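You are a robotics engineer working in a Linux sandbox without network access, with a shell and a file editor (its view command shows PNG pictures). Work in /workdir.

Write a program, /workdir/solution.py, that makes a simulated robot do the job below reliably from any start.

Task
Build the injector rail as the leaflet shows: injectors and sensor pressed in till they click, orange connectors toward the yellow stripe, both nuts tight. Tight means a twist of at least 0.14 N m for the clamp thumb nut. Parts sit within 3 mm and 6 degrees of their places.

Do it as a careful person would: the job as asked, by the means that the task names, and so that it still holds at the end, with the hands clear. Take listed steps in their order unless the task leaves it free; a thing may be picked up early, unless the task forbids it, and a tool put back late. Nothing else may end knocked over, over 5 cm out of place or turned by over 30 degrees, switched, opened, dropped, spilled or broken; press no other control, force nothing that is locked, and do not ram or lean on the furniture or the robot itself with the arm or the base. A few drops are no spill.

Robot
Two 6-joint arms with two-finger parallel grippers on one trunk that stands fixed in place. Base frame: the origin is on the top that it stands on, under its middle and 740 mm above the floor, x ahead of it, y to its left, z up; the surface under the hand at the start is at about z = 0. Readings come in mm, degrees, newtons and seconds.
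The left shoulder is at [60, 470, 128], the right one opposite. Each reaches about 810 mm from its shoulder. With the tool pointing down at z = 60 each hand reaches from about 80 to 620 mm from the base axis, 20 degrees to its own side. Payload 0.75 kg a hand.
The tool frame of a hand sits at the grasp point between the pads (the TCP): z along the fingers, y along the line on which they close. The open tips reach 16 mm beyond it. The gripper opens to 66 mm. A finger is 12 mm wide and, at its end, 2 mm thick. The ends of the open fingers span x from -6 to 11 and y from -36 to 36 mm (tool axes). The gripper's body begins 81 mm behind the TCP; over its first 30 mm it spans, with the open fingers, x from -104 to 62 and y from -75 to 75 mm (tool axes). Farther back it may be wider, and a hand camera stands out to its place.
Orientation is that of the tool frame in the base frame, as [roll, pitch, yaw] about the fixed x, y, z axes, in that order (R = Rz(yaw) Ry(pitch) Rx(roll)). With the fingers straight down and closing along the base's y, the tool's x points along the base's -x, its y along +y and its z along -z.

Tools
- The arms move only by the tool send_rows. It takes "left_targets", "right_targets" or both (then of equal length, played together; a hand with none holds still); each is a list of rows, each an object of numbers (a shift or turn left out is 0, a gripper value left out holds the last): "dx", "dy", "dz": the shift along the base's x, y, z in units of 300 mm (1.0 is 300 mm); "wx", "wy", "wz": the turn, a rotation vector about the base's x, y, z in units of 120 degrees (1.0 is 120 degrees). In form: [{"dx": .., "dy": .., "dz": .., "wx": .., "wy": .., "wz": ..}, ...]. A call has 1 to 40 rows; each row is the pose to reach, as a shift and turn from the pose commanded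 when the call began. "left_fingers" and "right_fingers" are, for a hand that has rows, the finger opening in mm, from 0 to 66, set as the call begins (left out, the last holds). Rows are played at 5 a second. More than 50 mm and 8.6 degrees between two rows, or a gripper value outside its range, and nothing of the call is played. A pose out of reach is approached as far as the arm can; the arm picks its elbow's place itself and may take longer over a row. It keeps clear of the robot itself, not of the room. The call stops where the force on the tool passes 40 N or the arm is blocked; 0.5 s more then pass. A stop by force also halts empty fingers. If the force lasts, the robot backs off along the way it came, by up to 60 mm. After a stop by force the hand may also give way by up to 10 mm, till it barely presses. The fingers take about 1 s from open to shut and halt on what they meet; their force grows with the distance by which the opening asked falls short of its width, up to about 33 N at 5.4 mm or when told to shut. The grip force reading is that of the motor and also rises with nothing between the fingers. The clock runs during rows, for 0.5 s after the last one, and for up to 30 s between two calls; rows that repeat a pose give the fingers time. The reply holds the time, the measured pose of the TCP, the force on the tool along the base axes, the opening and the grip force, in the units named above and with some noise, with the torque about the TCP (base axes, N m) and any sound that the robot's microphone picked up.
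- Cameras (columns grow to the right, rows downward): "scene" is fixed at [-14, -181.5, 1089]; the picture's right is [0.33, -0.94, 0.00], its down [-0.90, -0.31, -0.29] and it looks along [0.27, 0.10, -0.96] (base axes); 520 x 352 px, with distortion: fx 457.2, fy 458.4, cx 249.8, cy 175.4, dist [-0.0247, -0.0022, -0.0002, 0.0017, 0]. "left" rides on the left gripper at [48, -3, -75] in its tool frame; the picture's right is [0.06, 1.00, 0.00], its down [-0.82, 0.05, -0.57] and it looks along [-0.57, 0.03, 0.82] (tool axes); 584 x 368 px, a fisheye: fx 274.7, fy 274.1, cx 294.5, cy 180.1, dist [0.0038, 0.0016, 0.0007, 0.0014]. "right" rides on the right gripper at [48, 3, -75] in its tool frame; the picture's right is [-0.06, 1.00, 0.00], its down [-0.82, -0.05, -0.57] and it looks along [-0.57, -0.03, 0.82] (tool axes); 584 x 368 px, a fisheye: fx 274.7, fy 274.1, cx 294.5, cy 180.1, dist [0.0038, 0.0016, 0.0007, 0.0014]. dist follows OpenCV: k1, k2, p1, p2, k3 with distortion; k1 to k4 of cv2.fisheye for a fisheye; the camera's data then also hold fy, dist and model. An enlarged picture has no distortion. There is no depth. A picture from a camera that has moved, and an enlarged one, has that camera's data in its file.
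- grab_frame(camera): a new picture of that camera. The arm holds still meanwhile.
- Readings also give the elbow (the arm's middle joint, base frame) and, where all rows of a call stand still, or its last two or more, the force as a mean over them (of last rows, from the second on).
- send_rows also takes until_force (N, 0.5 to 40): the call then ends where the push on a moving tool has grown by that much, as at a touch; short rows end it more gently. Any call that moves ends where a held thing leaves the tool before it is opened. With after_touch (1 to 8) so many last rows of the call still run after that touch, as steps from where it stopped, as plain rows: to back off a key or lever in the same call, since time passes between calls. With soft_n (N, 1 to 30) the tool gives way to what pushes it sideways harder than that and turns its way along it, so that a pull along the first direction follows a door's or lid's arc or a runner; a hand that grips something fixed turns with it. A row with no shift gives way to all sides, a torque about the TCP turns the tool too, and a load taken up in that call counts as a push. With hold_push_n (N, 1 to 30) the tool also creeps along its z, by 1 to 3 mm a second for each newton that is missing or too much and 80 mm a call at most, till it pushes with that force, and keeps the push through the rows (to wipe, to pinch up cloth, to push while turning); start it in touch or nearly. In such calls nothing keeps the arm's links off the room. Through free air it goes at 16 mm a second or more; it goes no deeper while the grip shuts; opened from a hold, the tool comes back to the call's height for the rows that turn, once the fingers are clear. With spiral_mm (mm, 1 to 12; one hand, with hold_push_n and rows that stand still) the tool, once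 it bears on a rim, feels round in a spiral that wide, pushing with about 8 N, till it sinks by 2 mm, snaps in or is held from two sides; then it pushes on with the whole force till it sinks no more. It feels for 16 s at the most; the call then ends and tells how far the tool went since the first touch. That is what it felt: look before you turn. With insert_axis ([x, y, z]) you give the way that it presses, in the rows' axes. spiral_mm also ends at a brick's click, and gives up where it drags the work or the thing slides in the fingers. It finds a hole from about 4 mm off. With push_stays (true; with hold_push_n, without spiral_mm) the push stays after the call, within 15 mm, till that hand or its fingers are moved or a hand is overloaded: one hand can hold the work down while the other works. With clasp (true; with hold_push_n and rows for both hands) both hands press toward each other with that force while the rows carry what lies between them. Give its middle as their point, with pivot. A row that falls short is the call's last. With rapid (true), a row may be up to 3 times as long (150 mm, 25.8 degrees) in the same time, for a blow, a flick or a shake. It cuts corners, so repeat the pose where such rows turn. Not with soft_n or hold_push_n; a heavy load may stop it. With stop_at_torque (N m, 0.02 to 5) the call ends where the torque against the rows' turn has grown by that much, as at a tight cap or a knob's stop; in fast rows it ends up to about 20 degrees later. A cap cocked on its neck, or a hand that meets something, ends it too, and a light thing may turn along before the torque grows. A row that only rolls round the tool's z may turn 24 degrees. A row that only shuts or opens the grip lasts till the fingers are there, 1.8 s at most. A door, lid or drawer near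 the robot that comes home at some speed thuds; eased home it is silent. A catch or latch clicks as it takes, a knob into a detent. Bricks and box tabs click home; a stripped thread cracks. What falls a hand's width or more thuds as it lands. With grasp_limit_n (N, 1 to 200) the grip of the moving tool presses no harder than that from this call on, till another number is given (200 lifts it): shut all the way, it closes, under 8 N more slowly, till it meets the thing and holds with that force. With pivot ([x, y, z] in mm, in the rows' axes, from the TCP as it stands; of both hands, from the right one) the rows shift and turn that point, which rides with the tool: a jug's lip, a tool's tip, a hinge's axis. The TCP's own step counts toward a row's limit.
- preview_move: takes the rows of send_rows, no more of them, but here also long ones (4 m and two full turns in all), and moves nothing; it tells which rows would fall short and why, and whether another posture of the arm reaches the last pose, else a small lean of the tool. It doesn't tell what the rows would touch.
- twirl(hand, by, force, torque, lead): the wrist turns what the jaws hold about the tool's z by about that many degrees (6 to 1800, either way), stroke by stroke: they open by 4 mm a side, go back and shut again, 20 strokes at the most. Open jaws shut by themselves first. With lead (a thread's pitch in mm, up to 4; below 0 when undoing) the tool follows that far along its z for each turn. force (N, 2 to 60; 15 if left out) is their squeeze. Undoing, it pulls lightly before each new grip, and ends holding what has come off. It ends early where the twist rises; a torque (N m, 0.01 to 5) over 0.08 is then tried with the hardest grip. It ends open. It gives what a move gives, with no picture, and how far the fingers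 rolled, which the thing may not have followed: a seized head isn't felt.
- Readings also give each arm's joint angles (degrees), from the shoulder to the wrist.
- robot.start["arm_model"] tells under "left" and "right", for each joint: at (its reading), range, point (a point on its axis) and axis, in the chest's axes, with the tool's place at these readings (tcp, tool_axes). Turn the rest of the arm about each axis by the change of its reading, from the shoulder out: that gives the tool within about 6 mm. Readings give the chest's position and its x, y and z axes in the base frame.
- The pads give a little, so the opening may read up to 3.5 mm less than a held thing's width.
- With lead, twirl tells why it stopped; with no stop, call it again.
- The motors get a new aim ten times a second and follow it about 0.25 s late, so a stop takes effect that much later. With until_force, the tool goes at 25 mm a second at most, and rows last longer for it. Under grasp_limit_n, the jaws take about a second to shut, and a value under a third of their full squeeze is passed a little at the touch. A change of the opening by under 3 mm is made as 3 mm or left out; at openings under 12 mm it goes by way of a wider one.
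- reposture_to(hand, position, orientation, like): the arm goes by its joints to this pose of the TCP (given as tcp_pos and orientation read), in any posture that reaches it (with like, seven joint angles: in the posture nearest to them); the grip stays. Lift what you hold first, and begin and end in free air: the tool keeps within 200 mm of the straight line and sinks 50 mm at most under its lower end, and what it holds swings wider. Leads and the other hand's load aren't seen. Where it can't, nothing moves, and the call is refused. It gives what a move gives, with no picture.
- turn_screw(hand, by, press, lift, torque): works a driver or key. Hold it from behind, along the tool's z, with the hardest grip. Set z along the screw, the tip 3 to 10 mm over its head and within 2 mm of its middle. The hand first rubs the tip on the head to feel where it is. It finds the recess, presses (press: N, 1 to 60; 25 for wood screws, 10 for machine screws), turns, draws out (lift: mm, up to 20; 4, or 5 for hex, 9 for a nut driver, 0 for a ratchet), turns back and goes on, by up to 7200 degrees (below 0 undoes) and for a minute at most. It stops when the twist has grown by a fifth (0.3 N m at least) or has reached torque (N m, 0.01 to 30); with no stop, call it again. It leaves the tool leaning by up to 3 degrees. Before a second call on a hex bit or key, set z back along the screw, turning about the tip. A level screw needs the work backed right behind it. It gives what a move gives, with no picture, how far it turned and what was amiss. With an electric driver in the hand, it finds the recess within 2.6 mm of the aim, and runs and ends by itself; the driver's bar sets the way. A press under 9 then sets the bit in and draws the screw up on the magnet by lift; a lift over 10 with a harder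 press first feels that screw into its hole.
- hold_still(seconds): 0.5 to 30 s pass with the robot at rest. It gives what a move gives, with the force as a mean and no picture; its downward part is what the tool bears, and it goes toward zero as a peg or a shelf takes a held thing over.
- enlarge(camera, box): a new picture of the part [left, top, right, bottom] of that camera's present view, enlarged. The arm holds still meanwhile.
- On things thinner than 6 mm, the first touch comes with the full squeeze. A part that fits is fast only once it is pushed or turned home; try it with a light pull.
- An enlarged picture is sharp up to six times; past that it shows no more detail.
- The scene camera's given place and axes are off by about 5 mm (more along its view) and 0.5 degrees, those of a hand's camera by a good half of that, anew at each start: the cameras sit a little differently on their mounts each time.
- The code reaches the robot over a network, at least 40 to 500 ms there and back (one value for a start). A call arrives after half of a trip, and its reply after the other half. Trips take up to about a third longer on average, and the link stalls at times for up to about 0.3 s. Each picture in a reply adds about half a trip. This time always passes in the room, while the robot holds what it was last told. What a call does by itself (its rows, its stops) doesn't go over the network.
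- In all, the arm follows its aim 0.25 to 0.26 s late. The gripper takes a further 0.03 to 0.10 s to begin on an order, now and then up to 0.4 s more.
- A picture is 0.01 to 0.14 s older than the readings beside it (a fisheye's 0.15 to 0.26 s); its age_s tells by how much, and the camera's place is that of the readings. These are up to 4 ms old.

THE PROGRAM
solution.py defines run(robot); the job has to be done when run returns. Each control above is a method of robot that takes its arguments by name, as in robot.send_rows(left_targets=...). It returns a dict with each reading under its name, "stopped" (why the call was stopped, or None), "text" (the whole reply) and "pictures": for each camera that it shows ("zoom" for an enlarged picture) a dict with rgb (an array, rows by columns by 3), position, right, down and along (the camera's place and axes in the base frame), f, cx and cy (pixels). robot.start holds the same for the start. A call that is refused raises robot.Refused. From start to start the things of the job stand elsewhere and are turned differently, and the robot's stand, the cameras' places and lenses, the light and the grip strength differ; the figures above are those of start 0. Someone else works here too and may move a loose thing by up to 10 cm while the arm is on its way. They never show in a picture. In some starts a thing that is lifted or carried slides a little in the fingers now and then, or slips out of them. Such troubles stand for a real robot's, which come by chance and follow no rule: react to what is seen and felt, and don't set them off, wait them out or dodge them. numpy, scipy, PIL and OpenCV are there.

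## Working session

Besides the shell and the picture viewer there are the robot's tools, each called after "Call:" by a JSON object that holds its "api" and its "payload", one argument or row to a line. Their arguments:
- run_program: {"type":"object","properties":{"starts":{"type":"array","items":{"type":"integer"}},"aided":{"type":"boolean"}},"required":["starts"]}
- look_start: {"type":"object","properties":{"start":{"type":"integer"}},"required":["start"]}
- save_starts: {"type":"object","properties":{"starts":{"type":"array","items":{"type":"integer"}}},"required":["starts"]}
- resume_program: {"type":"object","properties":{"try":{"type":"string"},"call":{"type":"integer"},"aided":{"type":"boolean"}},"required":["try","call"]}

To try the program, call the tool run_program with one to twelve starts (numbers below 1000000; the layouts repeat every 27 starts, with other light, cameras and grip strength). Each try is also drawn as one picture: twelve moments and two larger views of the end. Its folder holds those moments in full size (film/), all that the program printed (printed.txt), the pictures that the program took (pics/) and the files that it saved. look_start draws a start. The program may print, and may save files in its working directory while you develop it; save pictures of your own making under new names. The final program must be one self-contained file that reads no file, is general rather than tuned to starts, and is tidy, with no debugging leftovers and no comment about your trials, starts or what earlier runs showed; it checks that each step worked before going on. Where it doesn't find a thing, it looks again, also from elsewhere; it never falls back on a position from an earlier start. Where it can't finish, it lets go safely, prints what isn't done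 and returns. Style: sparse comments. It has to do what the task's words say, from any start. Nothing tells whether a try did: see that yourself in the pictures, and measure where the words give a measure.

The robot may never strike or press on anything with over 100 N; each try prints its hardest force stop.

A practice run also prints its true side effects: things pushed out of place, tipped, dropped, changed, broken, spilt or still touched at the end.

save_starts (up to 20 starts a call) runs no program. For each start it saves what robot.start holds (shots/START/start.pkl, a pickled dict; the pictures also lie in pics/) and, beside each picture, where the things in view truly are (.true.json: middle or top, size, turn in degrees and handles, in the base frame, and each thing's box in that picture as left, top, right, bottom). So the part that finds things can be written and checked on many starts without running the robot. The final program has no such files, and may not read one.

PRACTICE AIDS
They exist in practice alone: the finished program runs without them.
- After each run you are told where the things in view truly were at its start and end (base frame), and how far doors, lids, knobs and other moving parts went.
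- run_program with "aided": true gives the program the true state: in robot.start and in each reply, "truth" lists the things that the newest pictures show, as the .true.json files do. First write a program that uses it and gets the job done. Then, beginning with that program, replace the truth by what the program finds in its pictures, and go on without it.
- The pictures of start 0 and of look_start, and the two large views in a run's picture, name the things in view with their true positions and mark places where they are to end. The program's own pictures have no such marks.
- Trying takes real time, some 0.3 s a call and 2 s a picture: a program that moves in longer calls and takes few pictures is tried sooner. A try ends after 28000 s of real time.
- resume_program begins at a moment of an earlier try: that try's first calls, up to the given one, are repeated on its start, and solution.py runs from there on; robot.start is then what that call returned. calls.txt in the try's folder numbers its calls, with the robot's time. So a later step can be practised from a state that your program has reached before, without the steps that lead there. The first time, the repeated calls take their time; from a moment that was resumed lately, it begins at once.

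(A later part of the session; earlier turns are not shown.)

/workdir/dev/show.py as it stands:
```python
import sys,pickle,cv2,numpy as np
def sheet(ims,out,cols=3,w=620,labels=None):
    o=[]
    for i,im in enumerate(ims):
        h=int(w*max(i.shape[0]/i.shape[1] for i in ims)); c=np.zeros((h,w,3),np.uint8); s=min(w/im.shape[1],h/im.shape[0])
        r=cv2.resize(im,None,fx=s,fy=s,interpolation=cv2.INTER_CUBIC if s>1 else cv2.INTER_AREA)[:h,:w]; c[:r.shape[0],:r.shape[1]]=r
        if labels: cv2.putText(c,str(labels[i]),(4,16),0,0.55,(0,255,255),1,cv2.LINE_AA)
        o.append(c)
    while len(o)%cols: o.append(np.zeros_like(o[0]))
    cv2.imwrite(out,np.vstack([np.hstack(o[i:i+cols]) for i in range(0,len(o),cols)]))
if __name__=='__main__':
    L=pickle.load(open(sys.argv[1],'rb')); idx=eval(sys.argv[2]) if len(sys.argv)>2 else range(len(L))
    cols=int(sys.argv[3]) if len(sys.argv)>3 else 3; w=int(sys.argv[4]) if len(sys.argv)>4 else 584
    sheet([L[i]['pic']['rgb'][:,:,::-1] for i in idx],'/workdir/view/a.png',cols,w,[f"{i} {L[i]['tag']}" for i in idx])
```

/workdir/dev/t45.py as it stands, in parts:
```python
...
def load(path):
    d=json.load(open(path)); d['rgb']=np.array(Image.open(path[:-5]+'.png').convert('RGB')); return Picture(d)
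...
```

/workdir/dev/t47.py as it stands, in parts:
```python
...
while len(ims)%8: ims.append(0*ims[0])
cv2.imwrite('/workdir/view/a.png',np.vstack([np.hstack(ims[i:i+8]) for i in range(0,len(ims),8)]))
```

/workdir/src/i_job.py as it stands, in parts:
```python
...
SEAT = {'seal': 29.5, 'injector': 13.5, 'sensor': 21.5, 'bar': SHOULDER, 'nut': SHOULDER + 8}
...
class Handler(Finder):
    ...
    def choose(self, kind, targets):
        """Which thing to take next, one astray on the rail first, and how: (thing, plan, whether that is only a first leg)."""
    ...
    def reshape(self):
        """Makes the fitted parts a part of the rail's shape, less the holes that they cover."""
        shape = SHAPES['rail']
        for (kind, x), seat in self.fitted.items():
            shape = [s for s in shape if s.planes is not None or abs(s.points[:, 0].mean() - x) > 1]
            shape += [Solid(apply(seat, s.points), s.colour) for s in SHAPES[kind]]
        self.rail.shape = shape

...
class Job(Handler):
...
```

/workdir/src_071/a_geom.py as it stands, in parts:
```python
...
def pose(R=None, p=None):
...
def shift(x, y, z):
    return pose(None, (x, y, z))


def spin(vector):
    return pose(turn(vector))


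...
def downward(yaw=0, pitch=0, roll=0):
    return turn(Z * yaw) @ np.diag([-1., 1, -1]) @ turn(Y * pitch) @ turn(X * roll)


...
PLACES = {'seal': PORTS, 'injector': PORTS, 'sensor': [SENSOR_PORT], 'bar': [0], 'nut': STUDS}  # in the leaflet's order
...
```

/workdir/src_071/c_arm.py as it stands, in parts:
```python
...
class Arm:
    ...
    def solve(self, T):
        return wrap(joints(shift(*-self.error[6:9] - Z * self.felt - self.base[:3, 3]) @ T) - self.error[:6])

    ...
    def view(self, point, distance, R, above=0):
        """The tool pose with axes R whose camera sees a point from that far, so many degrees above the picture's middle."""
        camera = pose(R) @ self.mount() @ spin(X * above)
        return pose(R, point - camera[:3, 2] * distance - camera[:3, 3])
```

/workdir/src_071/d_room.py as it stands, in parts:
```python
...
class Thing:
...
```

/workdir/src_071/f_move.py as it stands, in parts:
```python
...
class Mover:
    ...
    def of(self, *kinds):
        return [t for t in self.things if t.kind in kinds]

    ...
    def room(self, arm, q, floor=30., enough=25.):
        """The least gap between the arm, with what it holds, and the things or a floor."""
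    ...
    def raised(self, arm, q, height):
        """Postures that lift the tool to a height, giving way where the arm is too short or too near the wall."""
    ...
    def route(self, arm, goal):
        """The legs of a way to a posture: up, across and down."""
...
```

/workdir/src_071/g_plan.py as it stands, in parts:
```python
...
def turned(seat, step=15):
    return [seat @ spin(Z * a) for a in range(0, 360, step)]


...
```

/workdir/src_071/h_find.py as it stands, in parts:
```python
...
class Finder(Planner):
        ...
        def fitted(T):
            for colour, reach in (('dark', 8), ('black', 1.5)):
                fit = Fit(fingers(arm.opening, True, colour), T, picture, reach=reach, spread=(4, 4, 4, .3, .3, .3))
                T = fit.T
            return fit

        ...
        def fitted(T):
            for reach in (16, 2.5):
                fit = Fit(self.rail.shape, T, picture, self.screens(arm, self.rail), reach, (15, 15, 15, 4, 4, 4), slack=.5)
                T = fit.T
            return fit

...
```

Call:
{"api": "run_program", "payload": {
  "starts": [108,109,110,111,112,113,114,115,116,117,118,119]
}}

```text
start 108: the program ran to its end; ended at 1595 s after 866 calls; force stops 0; side effects: none; picture: runs/071_start108/film.png
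truly, at the start (base frame, mm): injector rail body middle [257.0, -194.0, 45.0], turned 92.0 degrees; injector seal middle [207.0, 30.0, 6.0], turned -76.0 degrees; injector seal middle [339.0, -23.0, 6.0], turned -82.0 degrees; injector seal middle [405.0, 183.0, 6.0], turned 69.0 degrees; injector seal middle [408.0, 8.0, 6.0], turned 157.0 degrees; clamp bar middle [84.0, -213.0, 4.0], turned -101.0 degrees; gas injector middle [350.0, 335.0, 10.0], turned 118.0 degrees; gas injector middle [434.0, 103.0, 10.0], turned -169.0 degrees; gas injector middle [191.0, 107.0, 10.0], turned 22.0 degrees; gas injector middle [394.0, -219.0, 10.0], turned -1.0 degrees; clamp thumb nut middle [278.0, -454.0, 8.0], turned 25.0 degrees; clamp thumb nut middle [305.0, -559.0, 8.0], turned -45.0 degrees; pressure sensor middle [413.0, -363.0, 11.0], turned -56.0 degrees; injector block middle [315.0, 150.0, 16.0], turned -90.0 degrees; leaflet middle [595.0, -192.0, 133.0], turned -78.0 degrees; sensor block middle [360.0, -460.0, 10.0], turned -90.0 degrees
truly, at the end (base frame, mm): injector rail body middle [247.0, -197.0, 45.0], turned 93.0 degrees; injector seal middle [249.0, -230.0, 35.0], turned 160.0 degrees; injector seal middle [251.0, -270.0, 35.0], turned -68.0 degrees; injector seal middle [244.0, -150.0, 35.0], turned 29.0 degrees; injector seal middle [246.0, -189.0, 35.0], turned -64.0 degrees; clamp bar middle [247.0, -211.0, 78.0], turned 93.0 degrees; gas injector middle [254.0, -189.0, 53.0], turned 93.0 degrees; gas injector middle [251.0, -149.0, 53.0], turned 93.0 degrees; gas injector middle [256.0, -229.0, 53.0], turned 93.0 degrees; gas injector middle [258.0, -269.0, 53.0], turned 93.0 degrees; clamp thumb nut middle [253.0, -303.0, 90.0],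 turned -52.0 degrees; clamp thumb nut middle [243.0, -116.0, 90.0], turned 46.0 degrees; pressure sensor middle [241.0, -82.0, 43.0], turned 136.0 degrees; sensor block middle [360.0, -460.0, 10.0], turned -90.0 degrees; injector block middle [315.0, 150.0, 16.0], turned -90.0 degrees

start 109: the program ran to its end; ended at 2364 s after 1061 calls; force stops 0; side effects: none; picture: runs/071_start109/film.png
truly, at the start (base frame, mm): injector rail body middle [280.0, -42.0, 45.0], turned -90.0 degrees; injector seal middle [196.0, 108.0, 6.0], turned 35.0 degrees; injector seal middle [420.0, 139.0, 6.0], turned 160.0 degrees; injector seal middle [153.0, 8.0, 6.0], turned -69.0 degrees; injector seal middle [176.0, -195.0, 6.0], turned -110.0 degrees; clamp bar middle [452.0, -276.0, 4.0], turned -3.0 degrees; gas injector middle [348.0, 419.0, 10.0], turned 73.0 degrees; gas injector middle [377.0, -21.0, 10.0], turned -122.0 degrees; gas injector middle [236.0, 436.0, 10.0], turned 176.0 degrees; gas injector middle [132.0, 284.0, 10.0], turned 82.0 degrees; clamp thumb nut middle [173.0, -147.0, 8.0], turned 59.0 degrees; clamp thumb nut middle [395.0, -110.0, 8.0], turned -50.0 degrees; pressure sensor middle [273.0, -317.0, 11.0], turned -49.0 degrees; leaflet middle [582.0, -22.0, 133.0], turned -93.0 degrees; injector block middle [315.0, 250.0, 16.0], turned -90.0 degrees; sensor block middle [360.0, -360.0, 10.0], turned -90.0 degrees
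truly, at the end (base frame, mm): injector rail body middle [275.0, -46.0, 45.0], turned -91.0 degrees; injector seal middle [274.0, -53.0, 35.0], turned 178.0 degrees; injector seal middle [274.0, -93.0, 35.0], turned 77.0 degrees; injector seal middle [276.0, 27.0, 35.0], turned 151.0 degrees; injector seal middle [275.0, -13.0, 35.0], turned 78.0 degrees; clamp bar middle [275.0, -32.0, 78.0], turned 89.0 degrees; gas injector middle [268.0, -53.0, 53.0], turned -91.0 degrees; gas injector middle [267.0, -93.0, 53.0], turned -91.0 degrees; gas injector middle [268.0, -13.0, 53.0], turned -90.0 degrees; gas injector middle [269.0, 27.0, 53.0], turned -91.0 degrees; clamp thumb nut middle [274.0, -127.0, 90.0], turned -176.0 degrees; clamp thumb nut middle [276.0, 61.0, 90.0], turned 154.0 degrees; pressure sensor middle [273.0, -161.0, 43.0], turned -150.0 degrees; sensor block middle [360.0, -360.0, 10.0], turned -90.0 degrees; injector block middle [315.0, 250.0, 16.0], turned -90.0 degrees

start 110: the program ran to its end; ended at 1751 s after 914 calls; force stops 0; side effects: none; picture: runs/071_start110/film.png
truly, at the start (base frame, mm): injector rail body middle [227.0, -264.0, 45.0], turned -83.0 degrees; injector seal middle [225.0, -77.0, 6.0], turned 169.0 degrees; injector seal middle [200.0, 197.0, 6.0], turned -4.0 degrees; injector seal middle [136.0, 140.0, 6.0], turned -96.0 degrees; injector seal middle [320.0, -112.0, 6.0], turned -113.0 degrees; clamp bar middle [389.0, -289.0, 4.0], turned 81.0 degrees; gas injector middle [245.0, 321.0, 10.0], turned -1.0 degrees; gas injector middle [166.0, 74.0, 10.0], turned 118.0 degrees; gas injector middle [365.0, -12.0, 10.0], turned 159.0 degrees; gas injector middle [147.0, -43.0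, 10.0], turned -142.0 degrees; clamp thumb nut middle [132.0, -152.0, 8.0], turned 159.0 degrees; clamp thumb nut middle [292.0, -554.0, 8.0], turned -152.0 degrees; pressure sensor middle [325.0, -242.0, 11.0], turned 83.0 degrees; injector block middle [315.0, 150.0, 16.0], turned -90.0 degrees; leaflet middle [574.0, -42.0, 133.0], turned -87.0 degrees; sensor block middle [360.0, -460.0, 10.0], turned -90.0 degrees
truly, at the end (base frame, mm): injector rail body middle [217.0, -268.0, 45.0], turned -83.0 degrees; injector seal middle [213.0, -236.0, 35.0], turned -36.0 degrees; injector seal middle [222.0, -315.0, 35.0], turned -106.0 degrees; injector seal middle [218.0, -276.0, 35.0], turned 150.0 degrees; injector seal middle [208.0, -196.0, 35.0], turned -64.0 degrees; clamp bar middle [215.0, -256.0, 78.0], turned -84.0 degrees; gas injector middle [216.0, -316.0, 53.0], turned -83.0 degrees; gas injector middle [206.0, -237.0, 53.0], turned -83.0 degrees; gas injector middle [211.0, -276.0, 53.0], turned -84.0 degrees; gas injector middle [202.0, -197.0, 53.0], turned -83.0 degrees; clamp thumb nut middle [205.0, -162.0, 90.0], turned -70.0 degrees; clamp thumb nut middle [226.0, -349.0, 90.0], turned -90.0 degrees; pressure sensor middle [230.0, -383.0, 43.0], turned -74.0 degrees; sensor block middle [360.0, -460.0, 10.0], turned -90.0 degrees; injector block middle [315.0, 150.0, 16.0], turned -90.0 degrees

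start 111: the program ran to its end; ended at 2003 s after 1093 calls; force stops 0; side effects: none; picture: runs/071_start111/film.png
truly, at the start (base frame, mm): injector rail body middle [280.0, 58.0, 45.0], turned -90.0 degrees; injector seal middle [427.0, 134.0, 6.0], turned -132.0 degrees; injector seal middle [164.0, 395.0, 6.0], turned 83.0 degrees; injector seal middle [181.0, 117.0, 6.0], turned 135.0 degrees; injector seal middle [358.0, 41.0, 6.0], turned 32.0 degrees; clamp bar middle [266.0, -278.0, 4.0], turned -98.0 degrees; gas injector middle [476.0, 321.0, 10.0], turned 62.0 degrees; gas injector middle [227.0, 280.0, 10.0], turned 1.0 degrees; gas injector middle [105.0, 148.0, 10.0], turned -106.0 degrees; gas injector middle [103.0, 24.0, 10.0], turned 30.0 degrees; clamp thumb nut middle [71.0, -224.0, 8.0], turned 18.0 degrees; clamp thumb nut middle [131.0, -255.0, 8.0], turned -159.0 degrees; pressure sensor middle [465.0, -236.0, 11.0], turned -101.0 degrees; injector block middle [315.0, 350.0, 16.0], turned -90.0 degrees; sensor block middle [360.0, -260.0, 10.0], turned -90.0 degrees; leaflet middle [587.0, 27.0, 133.0], turned -98.0 degrees
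truly, at the end (base frame, mm): injector rail body middle [282.0, 57.0, 45.0], turned -90.0 degrees; injector seal middle [282.0, 90.0, 35.0], turned 13.0 degrees; injector seal middle [283.0, 10.0, 35.0], turned -103.0 degrees; injector seal middle [283.0, 50.0, 35.0], turned -108.0 degrees; injector seal middle [282.0, 130.0, 35.0], turned -157.0 degrees; clamp bar middle [283.0, 69.0, 78.0], turned 90.0 degrees; gas injector middle [276.0, 10.0, 53.0], turned -89.0 degrees; gas injector middle [275.0, 50.0, 53.0], turned -90.0 degrees; gas injector middle [275.0, 130.0, 53.0], turned -89.0 degrees; gas injector middle [275.0, 90.0, 53.0], turned -90.0 degrees; clamp thumb nut middle [281.0, 164.0, 90.0], turned -4.0 degrees; clamp thumb nut middle [283.0, -24.0, 90.0], turned -44.0 degrees; pressure sensor middle [283.0, -58.0, 43.0], turned -67.0 degrees; injector block middle [315.0, 350.0, 16.0], turned -90.0 degrees; sensor block middle [360.0, -260.0, 10.0], turned -90.0 degrees

start 112: the program ran to its end; ended at 1785 s after 920 calls; force stops 0; side effects: none; picture: runs/071_start112/film.png
truly, at the start (base frame, mm): injector rail body middle [260.0, 49.0, 45.0], turned 18.0 degrees; injector seal middle [396.0, 424.0, 6.0], turned -167.0 degrees; injector seal middle [349.0, 169.0, 6.0], turned 44.0 degrees; injector seal middle [238.0, 261.0, 6.0], turned -125.0 degrees; injector seal middle [267.0, 205.0, 6.0], turned -165.0 degrees; clamp bar middle [147.0, -258.0, 4.0], turned -125.0 degrees; gas injector middle [262.0, 493.0, 10.0], turned 62.0 degrees; gas injector middle [400.0, 327.0, 10.0], turned 176.0 degrees; gas injector middle [185.0, 397.0, 10.0], turned 103.0 degrees; gas injector middle [380.0, 503.0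, 10.0], turned -113.0 degrees; clamp thumb nut middle [286.0, -129.0, 8.0], turned -21.0 degrees; clamp thumb nut middle [361.0, -347.0, 8.0], turned 131.0 degrees; pressure sensor middle [248.0, -75.0, 11.0], turned 16.0 degrees; sensor block middle [360.0, -260.0, 10.0], turned -90.0 degrees; injector block middle [315.0, 350.0, 16.0], turned -90.0 degrees
truly, at the end (base frame, mm): injector rail body middle [259.0, 48.0, 45.0], turned 21.0 degrees; injector seal middle [303.0, 66.0, 35.0], turned 138.0 degrees; injector seal middle [192.0, 22.0, 35.0], turned -175.0 degrees; injector seal middle [229.0, 37.0, 35.0], turned 61.0 degrees; injector seal middle [266.0, 51.0, 35.0], turned 180.0 degrees; clamp bar middle [248.0, 44.0, 78.0], turned 21.0 degrees; gas injector middle [306.0, 59.0, 53.0], turned 21.0 degrees; gas injector middle [194.0, 16.0, 53.0], turned 21.0 degrees; gas injector middle [231.0, 30.0, 53.0], turned 21.0 degrees; gas injector middle [269.0, 45.0, 53.0], turned 21.0 degrees; clamp thumb nut middle [160.0, 10.0, 90.0], turned -118.0 degrees; clamp thumb nut middle [335.0, 78.0, 90.0], turned -117.0 degrees; pressure sensor middle [367.0, 90.0, 43.0], turned -74.0 degrees; injector block middle [315.0, 350.0, 16.0], turned -90.0 degrees; sensor block middle [360.0, -260.0, 10.0], turned -90.0 degrees

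start 113: the program ran to its end; ended at 2210 s after 1109 calls; force stops 0; side effects: none; picture: runs/071_start113/film.png
truly, at the start (base frame, mm): injector rail body middle [224.0, -74.0, 45.0], turned -164.0 degrees; injector seal middle [271.0, 68.0, 6.0], turned 87.0 degrees; injector seal middle [39.0, 253.0, 6.0], turned 64.0 degrees; injector seal middle [218.0, 175.0, 6.0], turned -25.0 degrees; injector seal middle [259.0, 168.0, 6.0], turned 79.0 degrees; clamp bar middle [172.0, -287.0, 4.0], turned -134.0 degrees; gas injector middle [218.0, 272.0, 10.0], turned -17.0 degrees; gas injector middle [122.0, 302.0, 10.0], turned -24.0 degrees; gas injector middle [326.0, 83.0, 10.0], turned 172.0 degrees; gas injector middle [87.0, 187.0, 10.0], turned 122.0 degrees; clamp thumb nut middle [501.0, -265.0, 8.0], turned -139.0 degrees; clamp thumb nut middle [399.0, -221.0, 8.0], turned -12.0 degrees; pressure sensor middle [430.0, -13.0, 11.0], turned -9.0 degrees; injector block middle [315.0, 300.0, 16.0], turned -90.0 degrees; leaflet middle [596.0, 18.0, 133.0], turned -84.0 degrees; sensor block middle [360.0, -310.0, 10.0], turned -90.0 degrees
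truly, at the end (base frame, mm): injector rail body middle [226.0, -83.0, 45.0], turned -164.0 degrees; injector seal middle [295.0, -63.0, 35.0], turned -141.0 degrees; injector seal middle [180.0, -96.0, 35.0], turned 87.0 degrees; injector seal middle [257.0, -74.0, 35.0], turned 129.0 degrees; injector seal middle [218.0, -85.0, 35.0], turned -55.0 degrees; clamp bar middle [237.0, -80.0, 78.0], turned -163.0 degrees; gas injector middle [178.0, -89.0, 53.0], turned -164.0 degrees; gas injector middle [216.0, -78.0, 53.0], turned -164.0 degrees; gas injector middle [293.0, -56.0, 53.0], turned -163.0 degrees; gas injector middle [255.0, -67.0, 53.0], turned -163.0 degrees; clamp thumb nut middle [147.0, -105.0, 90.0], turned 171.0 degrees; clamp thumb nut middle [328.0, -53.0, 90.0], turned -135.0 degrees; pressure sensor middle [115.0, -115.0, 43.0], turned -179.0 degrees; injector block middle [315.0, 300.0, 16.0], turned -90.0 degrees; sensor block middle [360.0, -310.0, 10.0], turned -90.0 degrees

start 114: the program ran to its end; ended at 1796 s after 896 calls; force stops 0; side effects: none; picture: runs/071_start114/film.png
truly, at the start (base frame, mm): injector rail body middle [254.0, -209.0, 45.0], turned 77.0 degrees; injector seal middle [272.0, 6.0, 6.0], turned 51.0 degrees; injector seal middle [126.0, -66.0, 6.0], turned -98.0 degrees; injector seal middle [400.0, -14.0, 6.0], turned 156.0 degrees; injector seal middle [140.0, -3.0, 6.0], turned -114.0 degrees; clamp bar middle [103.0, -242.0, 4.0], turned 72.0 degrees; gas injector middle [47.0, 237.0, 10.0], turned -163.0 degrees; gas injector middle [240.0, 74.0, 10.0], turned -8.0 degrees; gas injector middle [173.0, 220.0, 10.0], turned 173.0 degrees; gas injector middle [416.0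, 226.0, 10.0], turned 10.0 degrees; clamp thumb nut middle [380.0, -104.0, 8.0], turned 106.0 degrees; clamp thumb nut middle [398.0, -201.0, 8.0], turned -53.0 degrees; pressure sensor middle [241.0, -545.0, 11.0], turned -6.0 degrees; injector block middle [315.0, 150.0, 16.0], turned -90.0 degrees; leaflet middle [587.0, -70.0, 133.0], turned -96.0 degrees; sensor block middle [360.0, -460.0, 10.0], turned -90.0 degrees
truly, at the end (base frame, mm): injector rail body middle [250.0, -210.0, 45.0], turned 77.0 degrees; injector seal middle [261.0, -164.0, 35.0], turned 47.0 degrees; clamp bar middle [248.0, -223.0, 78.0], turned 77.0 degrees; gas injector middle [268.0, -165.0, 53.0], turned 77.0 degrees; gas injector middle [240.0, -282.0, 53.0], turned 77.0 degrees; gas injector middle [259.0, -204.0, 53.0], turned 76.0 degrees; gas injector middle [249.0, -243.0, 53.0], turned 77.0 degrees; clamp thumb nut middle [225.0, -313.0, 90.0], turned 153.0 degrees; clamp thumb nut middle [269.0, -131.0, 90.0], turned 145.0 degrees; pressure sensor middle [277.0, -97.0, 43.0], turned 136.0 degrees; sensor block middle [360.0, -460.0, 10.0], turned -90.0 degrees; injector block middle [315.0, 150.0, 16.0], turned -90.0 degrees

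start 115: the program ran to its end; ended at 1657 s after 951 calls; force stops 0; side effects: none; picture: runs/071_start115/film.png
truly, at the start (base frame, mm): injector rail body middle [259.0, 45.0, 45.0], turned -96.0 degrees; injector seal middle [399.0, 256.0, 6.0], turned 163.0 degrees; injector seal middle [464.0, 356.0, 6.0], turned 22.0 degrees; injector seal middle [463.0, 291.0, 6.0], turned -32.0 degrees; injector seal middle [193.0, 384.0, 6.0], turned -112.0 degrees; clamp bar middle [134.0, -289.0, 4.0], turned 130.0 degrees; gas injector middle [208.0, 479.0, 10.0], turned 69.0 degrees; gas injector middle [58.0, 328.0, 10.0], turned 52.0 degrees; gas injector middle [84.0, 208.0, 10.0], turned -162.0 degrees; gas injector middle [386.0, 49.0, 10.0], turned -53.0 degrees; clamp thumb nut middle [132.0, -40.0, 8.0], turned -109.0 degrees; clamp thumb nut middle [388.0, -173.0, 8.0], turned 28.0 degrees; pressure sensor middle [308.0, -163.0, 11.0], turned -81.0 degrees; injector block middle [315.0, 350.0, 16.0], turned -90.0 degrees; leaflet middle [583.0, 23.0, 133.0], turned -78.0 degrees; sensor block middle [360.0, -260.0, 10.0], turned -90.0 degrees
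truly, at the end (base frame, mm): injector rail body middle [253.0, 46.0, 45.0], turned -95.0 degrees; injector seal middle [252.0, 38.0, 35.0], turned 125.0 degrees; injector seal middle [255.0, 79.0, 35.0], turned -46.0 degrees; injector seal middle [259.0, 118.0, 35.0], turned 117.0 degrees; injector seal middle [249.0, -1.0, 35.0], turned -32.0 degrees; clamp bar middle [255.0, 57.0, 78.0], turned -95.0 degrees; gas injector middle [242.0, -1.0, 53.0], turned -94.0 degrees; gas injector middle [249.0, 79.0, 53.0], turned -95.0 degrees; gas injector middle [246.0, 39.0, 53.0], turned -94.0 degrees; gas injector middle [252.0, 119.0, 53.0], turned -95.0 degrees; clamp thumb nut middle [262.0, 152.0, 90.0], turned 23.0 degrees; clamp thumb nut middle [247.0, -35.0, 90.0], turned 115.0 degrees; pressure sensor middle [244.0, -69.0, 43.0], turned -162.0 degrees; injector block middle [315.0, 350.0, 16.0], turned -90.0 degrees; sensor block middle [360.0, -260.0, 10.0], turned -90.0 degrees

start 116: the program ran to its end; ended at 1774 s after 990 calls; force stops 0; side effects: none; picture: runs/071_start116/film.png
truly, at the start (base frame, mm): injector rail body middle [226.0, 7.0, 45.0], turned 94.0 degrees; injector seal middle [337.0, 516.0, 6.0], turned 44.0 degrees; injector seal middle [368.0, 90.0, 6.0], turned 148.0 degrees; injector seal middle [128.0, -17.0, 6.0], turned 5.0 degrees; injector seal middle [48.0, 203.0, 6.0], turned 29.0 degrees; clamp bar middle [108.0, -266.0, 4.0], turned 8.0 degrees; gas injector middle [440.0, 190.0, 10.0], turned -178.0 degrees; gas injector middle [214.0, 447.0, 10.0], turned -159.0 degrees; gas injector middle [447.0, 427.0, 10.0], turned 82.0 degrees; gas injector middle [460.0, 505.0, 10.0], turned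 -24.0 degrees; clamp thumb nut middle [231.0, -210.0, 8.0], turned 178.0 degrees; clamp thumb nut middle [334.0, 38.0, 8.0], turned 97.0 degrees; pressure sensor middle [350.0, -80.0, 11.0], turned -59.0 degrees; leaflet middle [558.0, -83.0, 133.0], turned -92.0 degrees; sensor block middle [360.0, -260.0, 10.0], turned -90.0 degrees; injector block middle [315.0, 350.0, 16.0], turned -90.0 degrees
truly, at the end (base frame, mm): injector rail body middle [220.0, 7.0, 45.0], turned 92.0 degrees; injector seal middle [218.0, 54.0, 35.0], turned 45.0 degrees; injector seal middle [222.0, -26.0, 35.0], turned -85.0 degrees; injector seal middle [223.0, -66.0, 35.0], turned 168.0 degrees; clamp bar middle [220.0, -6.0, 78.0], turned -88.0 degrees; gas injector middle [230.0, -65.0, 53.0], turned 92.0 degrees; gas injector middle [225.0, 55.0, 53.0], turned 94.0 degrees; gas injector middle [227.0, 15.0, 53.0], turned 92.0 degrees; gas injector middle [228.0, -25.0, 53.0], turned 92.0 degrees; clamp thumb nut middle [224.0, -100.0, 90.0], turned -114.0 degrees; clamp thumb nut middle [217.0, 88.0, 90.0], turned 117.0 degrees; pressure sensor middle [215.0, 122.0, 43.0], turned -148.0 degrees; injector block middle [315.0, 350.0, 16.0], turned -90.0 degrees; sensor block middle [360.0, -260.0, 10.0], turned -90.0 degrees

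start 117: the program ran to its end; ended at 1705 s after 882 calls; force stops 0; side effects: none; picture: runs/071_start117/film.png
truly, at the start (base frame, mm): injector rail body middle [273.0, -203.0, 45.0], turned -80.0 degrees; injector seal middle [403.0, -10.0, 6.0], turned 81.0 degrees; injector seal middle [162.0, -63.0, 6.0], turned 155.0 degrees; injector seal middle [173.0, 55.0, 6.0], turned 70.0 degrees; injector seal middle [155.0, -141.0, 6.0], turned 162.0 degrees; clamp bar middle [290.0, -547.0, 4.0], turned 1.0 degrees; gas injector middle [197.0, 231.0, 10.0], turned -161.0 degrees; gas injector middle [421.0, -78.0, 10.0], turned -175.0 degrees; gas injector middle [462.0, 170.0, 10.0], turned -142.0 degrees; gas injector middle [203.0, 317.0, 10.0], turned 94.0 degrees; clamp thumb nut middle [389.0, -168.0, 8.0], turned -31.0 degrees; clamp thumb nut middle [383.0, -319.0, 8.0], turned 133.0 degrees; pressure sensor middle [490.0, -383.0, 11.0], turned -102.0 degrees; injector block middle [315.0, 150.0, 16.0], turned -90.0 degrees; leaflet middle [584.0, -124.0, 133.0], turned -94.0 degrees; sensor block middle [360.0, -460.0, 10.0], turned -90.0 degrees
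truly, at the end (base frame, mm): injector rail body middle [271.0, -204.0, 45.0], turned -79.0 degrees; injector seal middle [257.0, -132.0, 35.0], turned -13.0 degrees; injector seal middle [264.0, -172.0, 35.0], turned -146.0 degrees; injector seal middle [272.0, -211.0, 35.0], turned -11.0 degrees; injector seal middle [280.0, -250.0, 35.0], turned -144.0 degrees; clamp bar middle [269.0, -190.0, 79.0], turned -79.0 degrees; gas injector middle [265.0, -213.0, 53.0], turned -79.0 degrees; gas injector middle [250.0, -134.0, 53.0], turned -79.0 degrees; gas injector middle [273.0, -252.0, 53.0], turned -80.0 degrees; gas injector middle [257.0, -173.0, 53.0], turned -79.0 degrees; clamp thumb nut middle [388.0, -169.0, 8.0], turned -31.0 degrees; clamp thumb nut middle [250.0, -99.0, 90.0], turned 157.0 degrees; pressure sensor middle [293.0, -317.0, 43.0], turned -82.0 degrees; sensor block middle [360.0, -460.0, 10.0], turned -90.0 degrees; injector block middle [315.0, 150.0, 16.0], turned -90.0 degrees
Gave up, as no clear way for the right arm. Not fitted: nut.

start 118: the program ran to its end; ended at 1615 s after 861 calls; force stops 0; side effects: none; picture: runs/071_start118/film.png
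truly, at the start (base frame, mm): injector rail body middle [268.0, -274.0, 45.0], turned -176.0 degrees; injector seal middle [187.0, 1.0, 6.0], turned -70.0 degrees; injector seal middle [83.0, 149.0, 6.0], turned 40.0 degrees; injector seal middle [237.0, -72.0, 6.0], turned 76.0 degrees; injector seal middle [422.0, 235.0, 6.0], turned 174.0 degrees; clamp bar middle [534.0, -449.0, 4.0], turned 110.0 degrees; gas injector middle [335.0, 58.0, 10.0], turned -84.0 degrees; gas injector middle [166.0, 274.0, 10.0], turned -155.0 degrees; gas injector middle [320.0, -61.0, 10.0], turned 167.0 degrees; gas injector middle [483.0, 374.0, 10.0], turned -21.0 degrees; clamp thumb nut middle [401.0, -487.0, 8.0], turned -167.0 degrees; clamp thumb nut middle [266.0, -445.0, 8.0], turned -53.0 degrees; pressure sensor middle [272.0, -180.0, 11.0], turned 11.0 degrees; injector block middle [315.0, 200.0, 16.0], turned -90.0 degrees; leaflet middle [578.0, -13.0, 133.0], turned -92.0 degrees; sensor block middle [360.0, -410.0, 10.0], turned -90.0 degrees
truly, at the end (base frame, mm): injector rail body middle [266.0, -284.0, 45.0], turned -176.0 degrees; injector seal middle [299.0, -282.0, 35.0], turned 85.0 degrees; injector seal middle [259.0, -285.0, 35.0], turned 4.0 degrees; injector seal middle [339.0, -280.0, 35.0], turned 113.0 degrees; injector seal middle [219.0, -287.0, 35.0], turned 8.0 degrees; clamp bar middle [279.0, -284.0, 78.0], turned -176.0 degrees; gas injector middle [338.0, -273.0, 53.0], turned -177.0 degrees; gas injector middle [219.0, -280.0, 53.0], turned -177.0 degrees; gas injector middle [298.0, -275.0, 53.0], turned -176.0 degrees; gas injector middle [258.0, -278.0, 53.0], turned -177.0 degrees; clamp thumb nut middle [185.0, -289.0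, 90.0], turned 73.0 degrees; clamp thumb nut middle [373.0, -277.0, 90.0], turned -21.0 degrees; pressure sensor middle [151.0, -291.0, 43.0], turned 124.0 degrees; sensor block middle [360.0, -410.0, 10.0], turned -90.0 degrees; injector block middle [315.0, 200.0, 16.0], turned -90.0 degrees

start 119: the program ran to its end; ended at 1622 s after 913 calls; force stops 0; side effects: none; picture: runs/071_start119/film.png
truly, at the start (base frame, mm): injector rail body middle [198.0, -71.0, 45.0], turned -58.0 degrees; injector seal middle [263.0, 107.0, 6.0], turned 86.0 degrees; injector seal middle [345.0, 64.0, 6.0], turned -165.0 degrees; injector seal middle [138.0, 348.0, 6.0], turned -85.0 degrees; injector seal middle [339.0, -132.0, 6.0], turned -128.0 degrees; clamp bar middle [396.0, -442.0, 4.0], turned -11.0 degrees; gas injector middle [144.0, 216.0, 10.0], turned -142.0 degrees; gas injector middle [304.0, 384.0, 10.0], turned 111.0 degrees; gas injector middle [192.0, 313.0, 10.0], turned 165.0 degrees; gas injector middle [415.0, 90.0, 10.0], turned -166.0 degrees; clamp thumb nut middle [235.0, -273.0, 8.0], turned 120.0 degrees; clamp thumb nut middle [306.0, -284.0, 8.0], turned 77.0 degrees; pressure sensor middle [453.0, -289.0, 11.0], turned 118.0 degrees; injector block middle [294.0, 254.0, 16.0], turned -95.0 degrees; leaflet middle [591.0, -19.0, 133.0], turned -99.0 degrees; sensor block middle [360.0, -360.0, 10.0], turned -90.0 degrees
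truly, at the end (base frame, mm): injector rail body middle [193.0, -75.0, 45.0], turned -57.0 degrees; injector seal middle [197.0, -81.0, 35.0], turned -29.0 degrees; injector seal middle [219.0, -115.0, 35.0], turned -158.0 degrees; injector seal middle [153.0, -14.0, 35.0], turned 172.0 degrees; clamp bar middle [187.0, -65.0, 78.0], turned 123.0 degrees; gas injector middle [191.0, -85.0, 53.0], turned -57.0 degrees; gas injector middle [147.0, -18.0, 53.0], turned -57.0 degrees; gas injector middle [213.0, -118.0, 53.0], turned -57.0 degrees; gas injector middle [169.0, -51.0, 53.0], turned -58.0 degrees; clamp thumb nut middle [135.0, 15.0, 90.0], turned 41.0 degrees; clamp thumb nut middle [237.0, -143.0, 90.0], turned 150.0 degrees; pressure sensor middle [255.0, -172.0, 43.0], turned -81.0 degrees; sensor block middle [360.0, -360.0, 10.0], turned -90.0 degrees; injector block middle [294.0, 254.0, 16.0], turned -95.0 degrees
```

View /workdir/runs/071_start117/film.png

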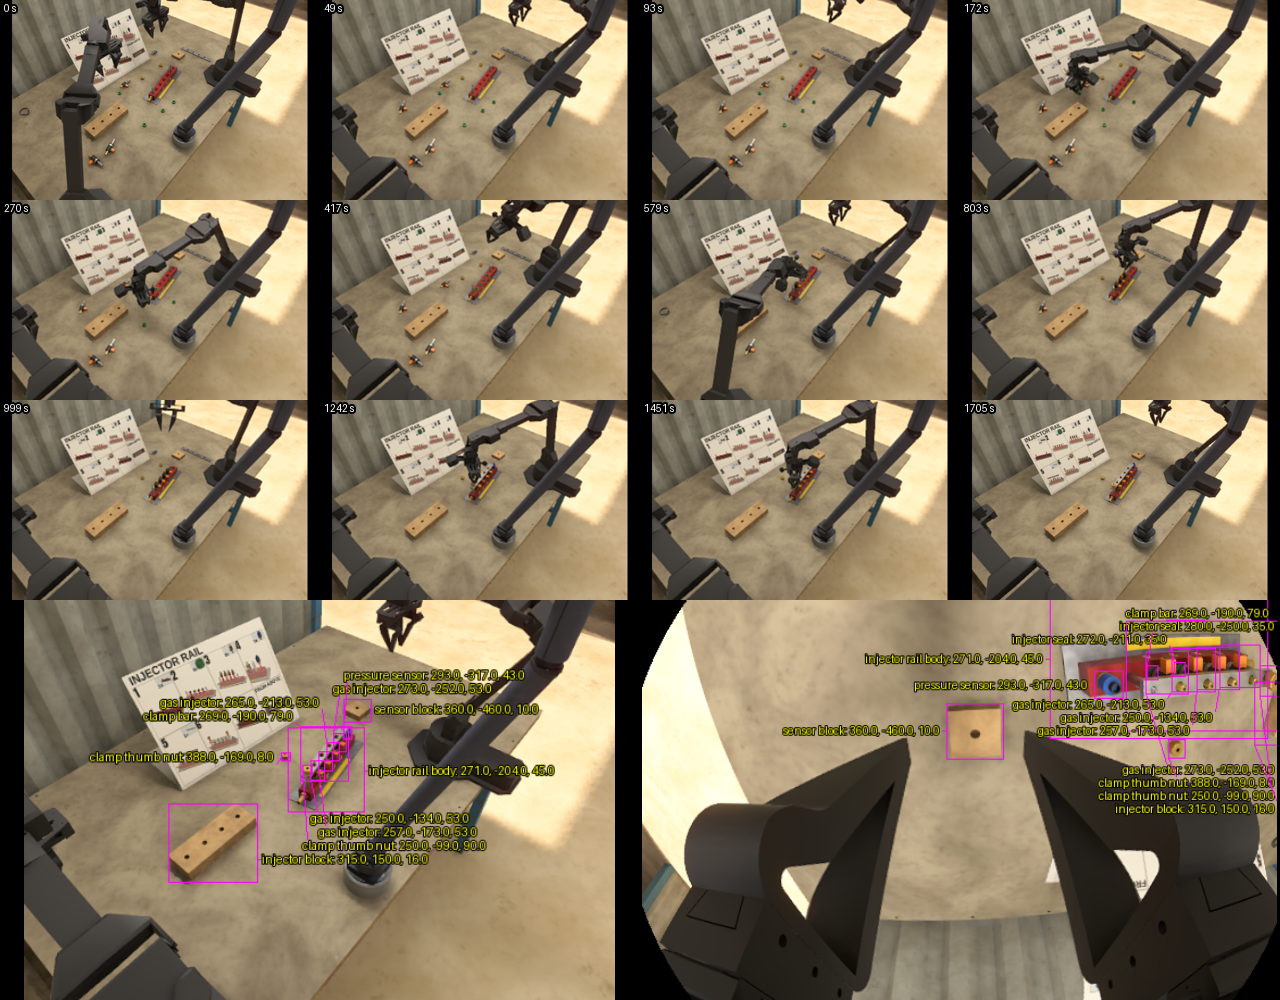

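```bash
cd /workdir; tail -n 75 runs/071_start117/calls.txt | awk '{printf "%s %s %s; ", $1,$2,$4} END {print ""}'; ls runs/071_start117; ls runs/071_start117/pics | tail -12; cat runs/071_start117/printed.txt
```

```text
808 1538.4 send_rows; 809 1541.2 send_rows; 810 1544.1 send_rows; 811 1545.8 send_rows; 812 1546.0 enlarge; 813 1547.7 enlarge; 814 1550.0 send_rows; 815 1550.2 grab_frame; 816 1552.8 send_rows; 817 1553.0 grab_frame; 818 1556.0 send_rows; 819 1556.2 grab_frame; 820 1556.7 enlarge; 821 1557.2 enlarge; 822 1558.1 enlarge; 823 1558.6 enlarge; 824 1561.7 send_rows; 825 1565.0 send_rows; 826 1566.6 send_rows; 827 1569.1 send_rows; 828 1570.9 send_rows; 829 1571.1 enlarge; 830 1575.1 send_rows; 831 1579.9 send_rows; 832 1581.5 send_rows; 833 1583.4 send_rows; 834 1585.1 send_rows; 835 1585.3 enlarge; 836 1589.4 send_rows; 837 1594.3 send_rows; 838 1595.8 send_rows; 839 1597.8 send_rows; 840 1599.5 send_rows; 841 1599.7 enlarge; 842 1603.9 send_rows; 843 1608.6 send_rows; 844 1610.1 send_rows; 845 1612.0 send_rows; 846 1613.7 send_rows; 847 1613.9 enlarge; 848 1617.9 send_rows; 849 1622.5 send_rows; 850 1624.1 send_rows; 851 1626.0 send_rows; 852 1627.7 send_rows; 853 1627.9 enlarge; 854 1632.3 send_rows; 855 1637.1 send_rows; 856 1638.7 send_rows; 857 1640.6 send_rows; 858 1643.1 send_rows; 859 1643.4 enlarge; 860 1647.5 send_rows; 861 1652.2 send_rows; 862 1653.8 send_rows; 863 1655.6 send_rows; 864 1657.4 send_rows; 865 1657.6 enlarge; 866 1661.5 send_rows; 867 1666.2 send_rows; 868 1667.8 send_rows; 869 1669.8 send_rows; 870 1671.3 send_rows; 871 1671.5 enlarge; 872 1675.8 send_rows; 873 1680.5 send_rows; 874 1682.0 send_rows; 875 1684.0 send_rows; 876 1686.1 send_rows; 877 1686.3 enlarge; 878 1690.7 send_rows; 879 1695.2 send_rows; 880 1696.7 send_rows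; 881 1703.3 send_rows; 882 1705.0 send_rows; 
calls.txt
film
film.png
pics
printed.txt
solution.py
909_zoom.json
909_zoom.png
915_zoom.json
915_zoom.png
921_zoom.json
921_zoom.png
927_zoom.json
927_zoom.png
933_zoom.json
933_zoom.png
939_zoom.json
939_zoom.png
Gave up, as no clear way for the right arm. Not fitted: nut.
```

```bash
cd /workdir/dev; cat > t51.py <<'EOF'
from lib import *
J = Job(types.SimpleNamespace(start=pickle.load(open('/workdir/shots/9/start.pkl', 'rb'))))
def flat(x,y,yaw): return shift(x,y,0)@spin(Z*yaw)
J.things += [Thing('rail', flat(271,-204,-79)@shift(-12.5,0,0)), Thing('long block', flat(315,150,-90)), Thing('square block', flat(360,-460,-90)), Thing('leaflet', flat(584,-124,-94)@shift(0,-96.5,0)), Thing('nut', flat(388,-169,0))]
J.rail=J.of('rail')[0]
for k in PLACES:
    for x in PLACES[k]:
        if (k,x)!=('nut',94): J.fitted[k,x]=shift(x,0,SEAT[k])@spin(Z*180)
J.reshape()
R=J.arms[1]; J.arms[0].parked=True
P=json.load(open('/workdir/runs/071_start117/pics/939_zoom.json')); print(P.keys())
cam=pose(np.array([P['right'],P['down'],P['along']]).T,P['position']); print(cam)
R.q=R.solve(R.view(J.rail.middle*(1,1,0),400,downward(0,10,0),15)); R.opening=33.
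for n in range(11):
    thing,(cost,arm,G,target),relay=J.choose('nut',J.rail.T@np.array(turned(shift(94,0,90),15)))
    J.tried.append(thing.T@G)
    T=shift(0,0,25)@thing.T@G; q=arm.solve(T)
    try: J.route(arm,q); ok='ok'
    except Trouble as e: ok=str(e)
    print(n,arm.side,relay,'%.1f'%cost,q,ok,[round(J.room(arm,p,0),1) for p in J.raised(arm,q,230)])
EOF
python3 t51.py; ls /workdir/runs/071_start117/pics | tail -32 | grep png | tr '\n' ' '
```

```text
dict_keys(['position', 'right', 'down', 'along', 'f', 'cx', 'cy', 'age_s'])
[[  -0.03   -0.93   -0.36  305.4 ]
 [  -1.      0.02    0.04 -213.8 ]
 [  -0.03    0.36   -0.93  397.7 ]
 [   0.      0.      0.      1.  ]]
0 right False 0.0 [42.54 23.93 92.5   0.   63.56 42.54] ok [np.float64(13.2), 25.0, 25.0, 25.0, 25.0, 25.0, 25.0, 25.0, 25.0, 25.0, 25.0, 25.0, 25.0, 25.0]
1 right False 0.0 [42.54 23.93 92.5   0.   63.56 -2.46] ok [np.float64(13.2), 25.0, 25.0, 25.0, 25.0, 25.0, 25.0, 25.0, 25.0, 25.0, 25.0, 25.0, 25.0, 25.0]
2 right False 0.0 [ 42.54  23.93  92.5    0.    63.56 -47.46] ok [np.float64(13.2), 25.0, 25.0, 25.0, 25.0, 25.0, 25.0, 25.0, 25.0, 25.0, 25.0, 25.0, 25.0, 25.0]
3 right False 0.0 [ 42.54  23.93  92.5    0.    63.56 -92.46] ok [np.float64(13.2), 25.0, 25.0, 25.0, 25.0, 25.0, 25.0, 25.0, 25.0, 25.0, 25.0, 25.0, 25.0, 25.0]
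4 right False 0.0 [  42.54   23.93   92.5     0.     63.56 -137.46] ok [np.float64(13.2), 25.0, 25.0, 25.0, 25.0, 25.0, 25.0, 25.0, 25.0, 25.0, 25.0, 25.0, 25.0, 25.0]
5 right False 0.0 [ 42.54  23.93  92.5    0.    63.56 147.54] ok [np.float64(13.1), 25.0, 25.0, 25.0, 25.0, 25.0, 25.0, 25.0, 25.0, 25.0, 25.0, 25.0, 25.0, 25.0]
6 right False 0.0 [ 42.54  23.93  92.5    0.    63.56 102.54] ok [np.float64(13.1), 25.0, 25.0, 25.0, 25.0, 25.0, 25.0, 25.0, 25.0, 25.0, 25.0, 25.0, 25.0, 25.0]
7 right False 2.0 [42.54 23.93 92.5   0.   63.56 42.54] ok [np.float64(13.2), 25.0, 25.0, 25.0, 25.0, 25.0, 25.0, 25.0, 25.0, 25.0, 25.0, 25.0, 25.0, 25.0]
8 right False 2.0 [42.54 23.93 92.5   0.   63.56 -2.46] ok [np.float64(13.2), 25.0, 25.0, 25.0, 25.0, 25.0, 25.0, 25.0, 25.0, 25.0, 25.0, 25.0, 25.0, 25.0]
9 right False 2.0 [ 42.54  23.93  92.5    0.    63.56 -47.46] ok [np.float64(13.2), 25.0, 25.0, 25.0, 25.0, 25.0, 25.0, 25.0, 25.0, 25.0, 25.0, 25.0, 25.0, 25.0]
10 right False 2.0 [ 42.54  23.93  92.5    0.    63.56 -92.46] ok [np.float64(13.2), 25.0, 25.0, 25.0, 25.0, 25.0, 25.0, 25.0, 25.0, 25.0, 25.0, 25.0, 25.0, 25.0]
876_right.png 878_right.png 880_right.png 881_zoom.png 882_zoom.png 883_zoom.png 884_zoom.png 890_zoom.png 896_zoom.png 902_zoom.png 909_zoom.png 915_zoom.png 921_zoom.png 927_zoom.png 933_zoom.png 939_zoom.png 
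```

```bash
cd /workdir; ls runs/071_start117/pics | tail -52 | grep png | tr '\n' ' '; python3 - <<'EOF'
import cv2, numpy as np, glob
fs=sorted(glob.glob('/workdir/runs/071_start117/pics/*.png'))[-22:-6]
ims=[]
for f in fs:
    im=cv2.imread(f); h,w=im.shape[:2]; s=min(400/w,300/h); im=cv2.resize(im,None,fx=s,fy=s); o=np.zeros((300,400,3),'u1'); o[:im.shape[0],:im.shape[1]]=im; cv2.putText(o,f.split('/')[-1],(4,16),0,.5,(0,255,255),1); ims.append(o)
cv2.imwrite('/workdir/view/a.png',np.vstack([np.hstack(ims[i:i+4]) for i in range(0,16,4)]))
EOF
sed -n 795,826p runs/071_start117/calls.txt | tr '\n' ';'
```

```text
792_zoom.png 810_zoom.png 836_zoom.png 839_zoom.png 846_zoom.png 852_zoom.png 855_zoom.png 857_zoom.png 873_zoom.png 874_zoom.png 876_right.png 878_right.png 880_right.png 881_zoom.png 882_zoom.png 883_zoom.png 884_zoom.png 890_zoom.png 896_zoom.png 902_zoom.png 909_zoom.png 915_zoom.png 921_zoom.png 927_zoom.png 933_zoom.png 939_zoom.png 795 1513.3 s enlarge;796 1516.1 s send_rows;797 1516.3 s enlarge;798 1518.7 s send_rows;799 1524.7 s send_rows;800 1526.8 s send_rows;801 1527.9 s send_rows;802 1529.0 s send_rows;803 1530.2 s send_rows;804 1532.1 s send_rows;805 1533.4 s send_rows;806 1534.9 s send_rows;807 1536.8 s send_rows;808 1538.4 s send_rows;809 1541.2 s send_rows;810 1544.1 s send_rows;811 1545.8 s send_rows;812 1546.0 s enlarge;813 1547.7 s enlarge;814 1550.0 s send_rows;815 1550.2 s grab_frame;816 1552.8 s send_rows;817 1553.0 s grab_frame;818 1556.0 s send_rows;819 1556.2 s grab_frame;820 1556.7 s enlarge;821 1557.2 s enlarge;822 1558.1 s enlarge;823 1558.6 s enlarge;824 1561.7 s send_rows;825 1565.0 s send_rows;826 1566.6 s send_rows;
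```

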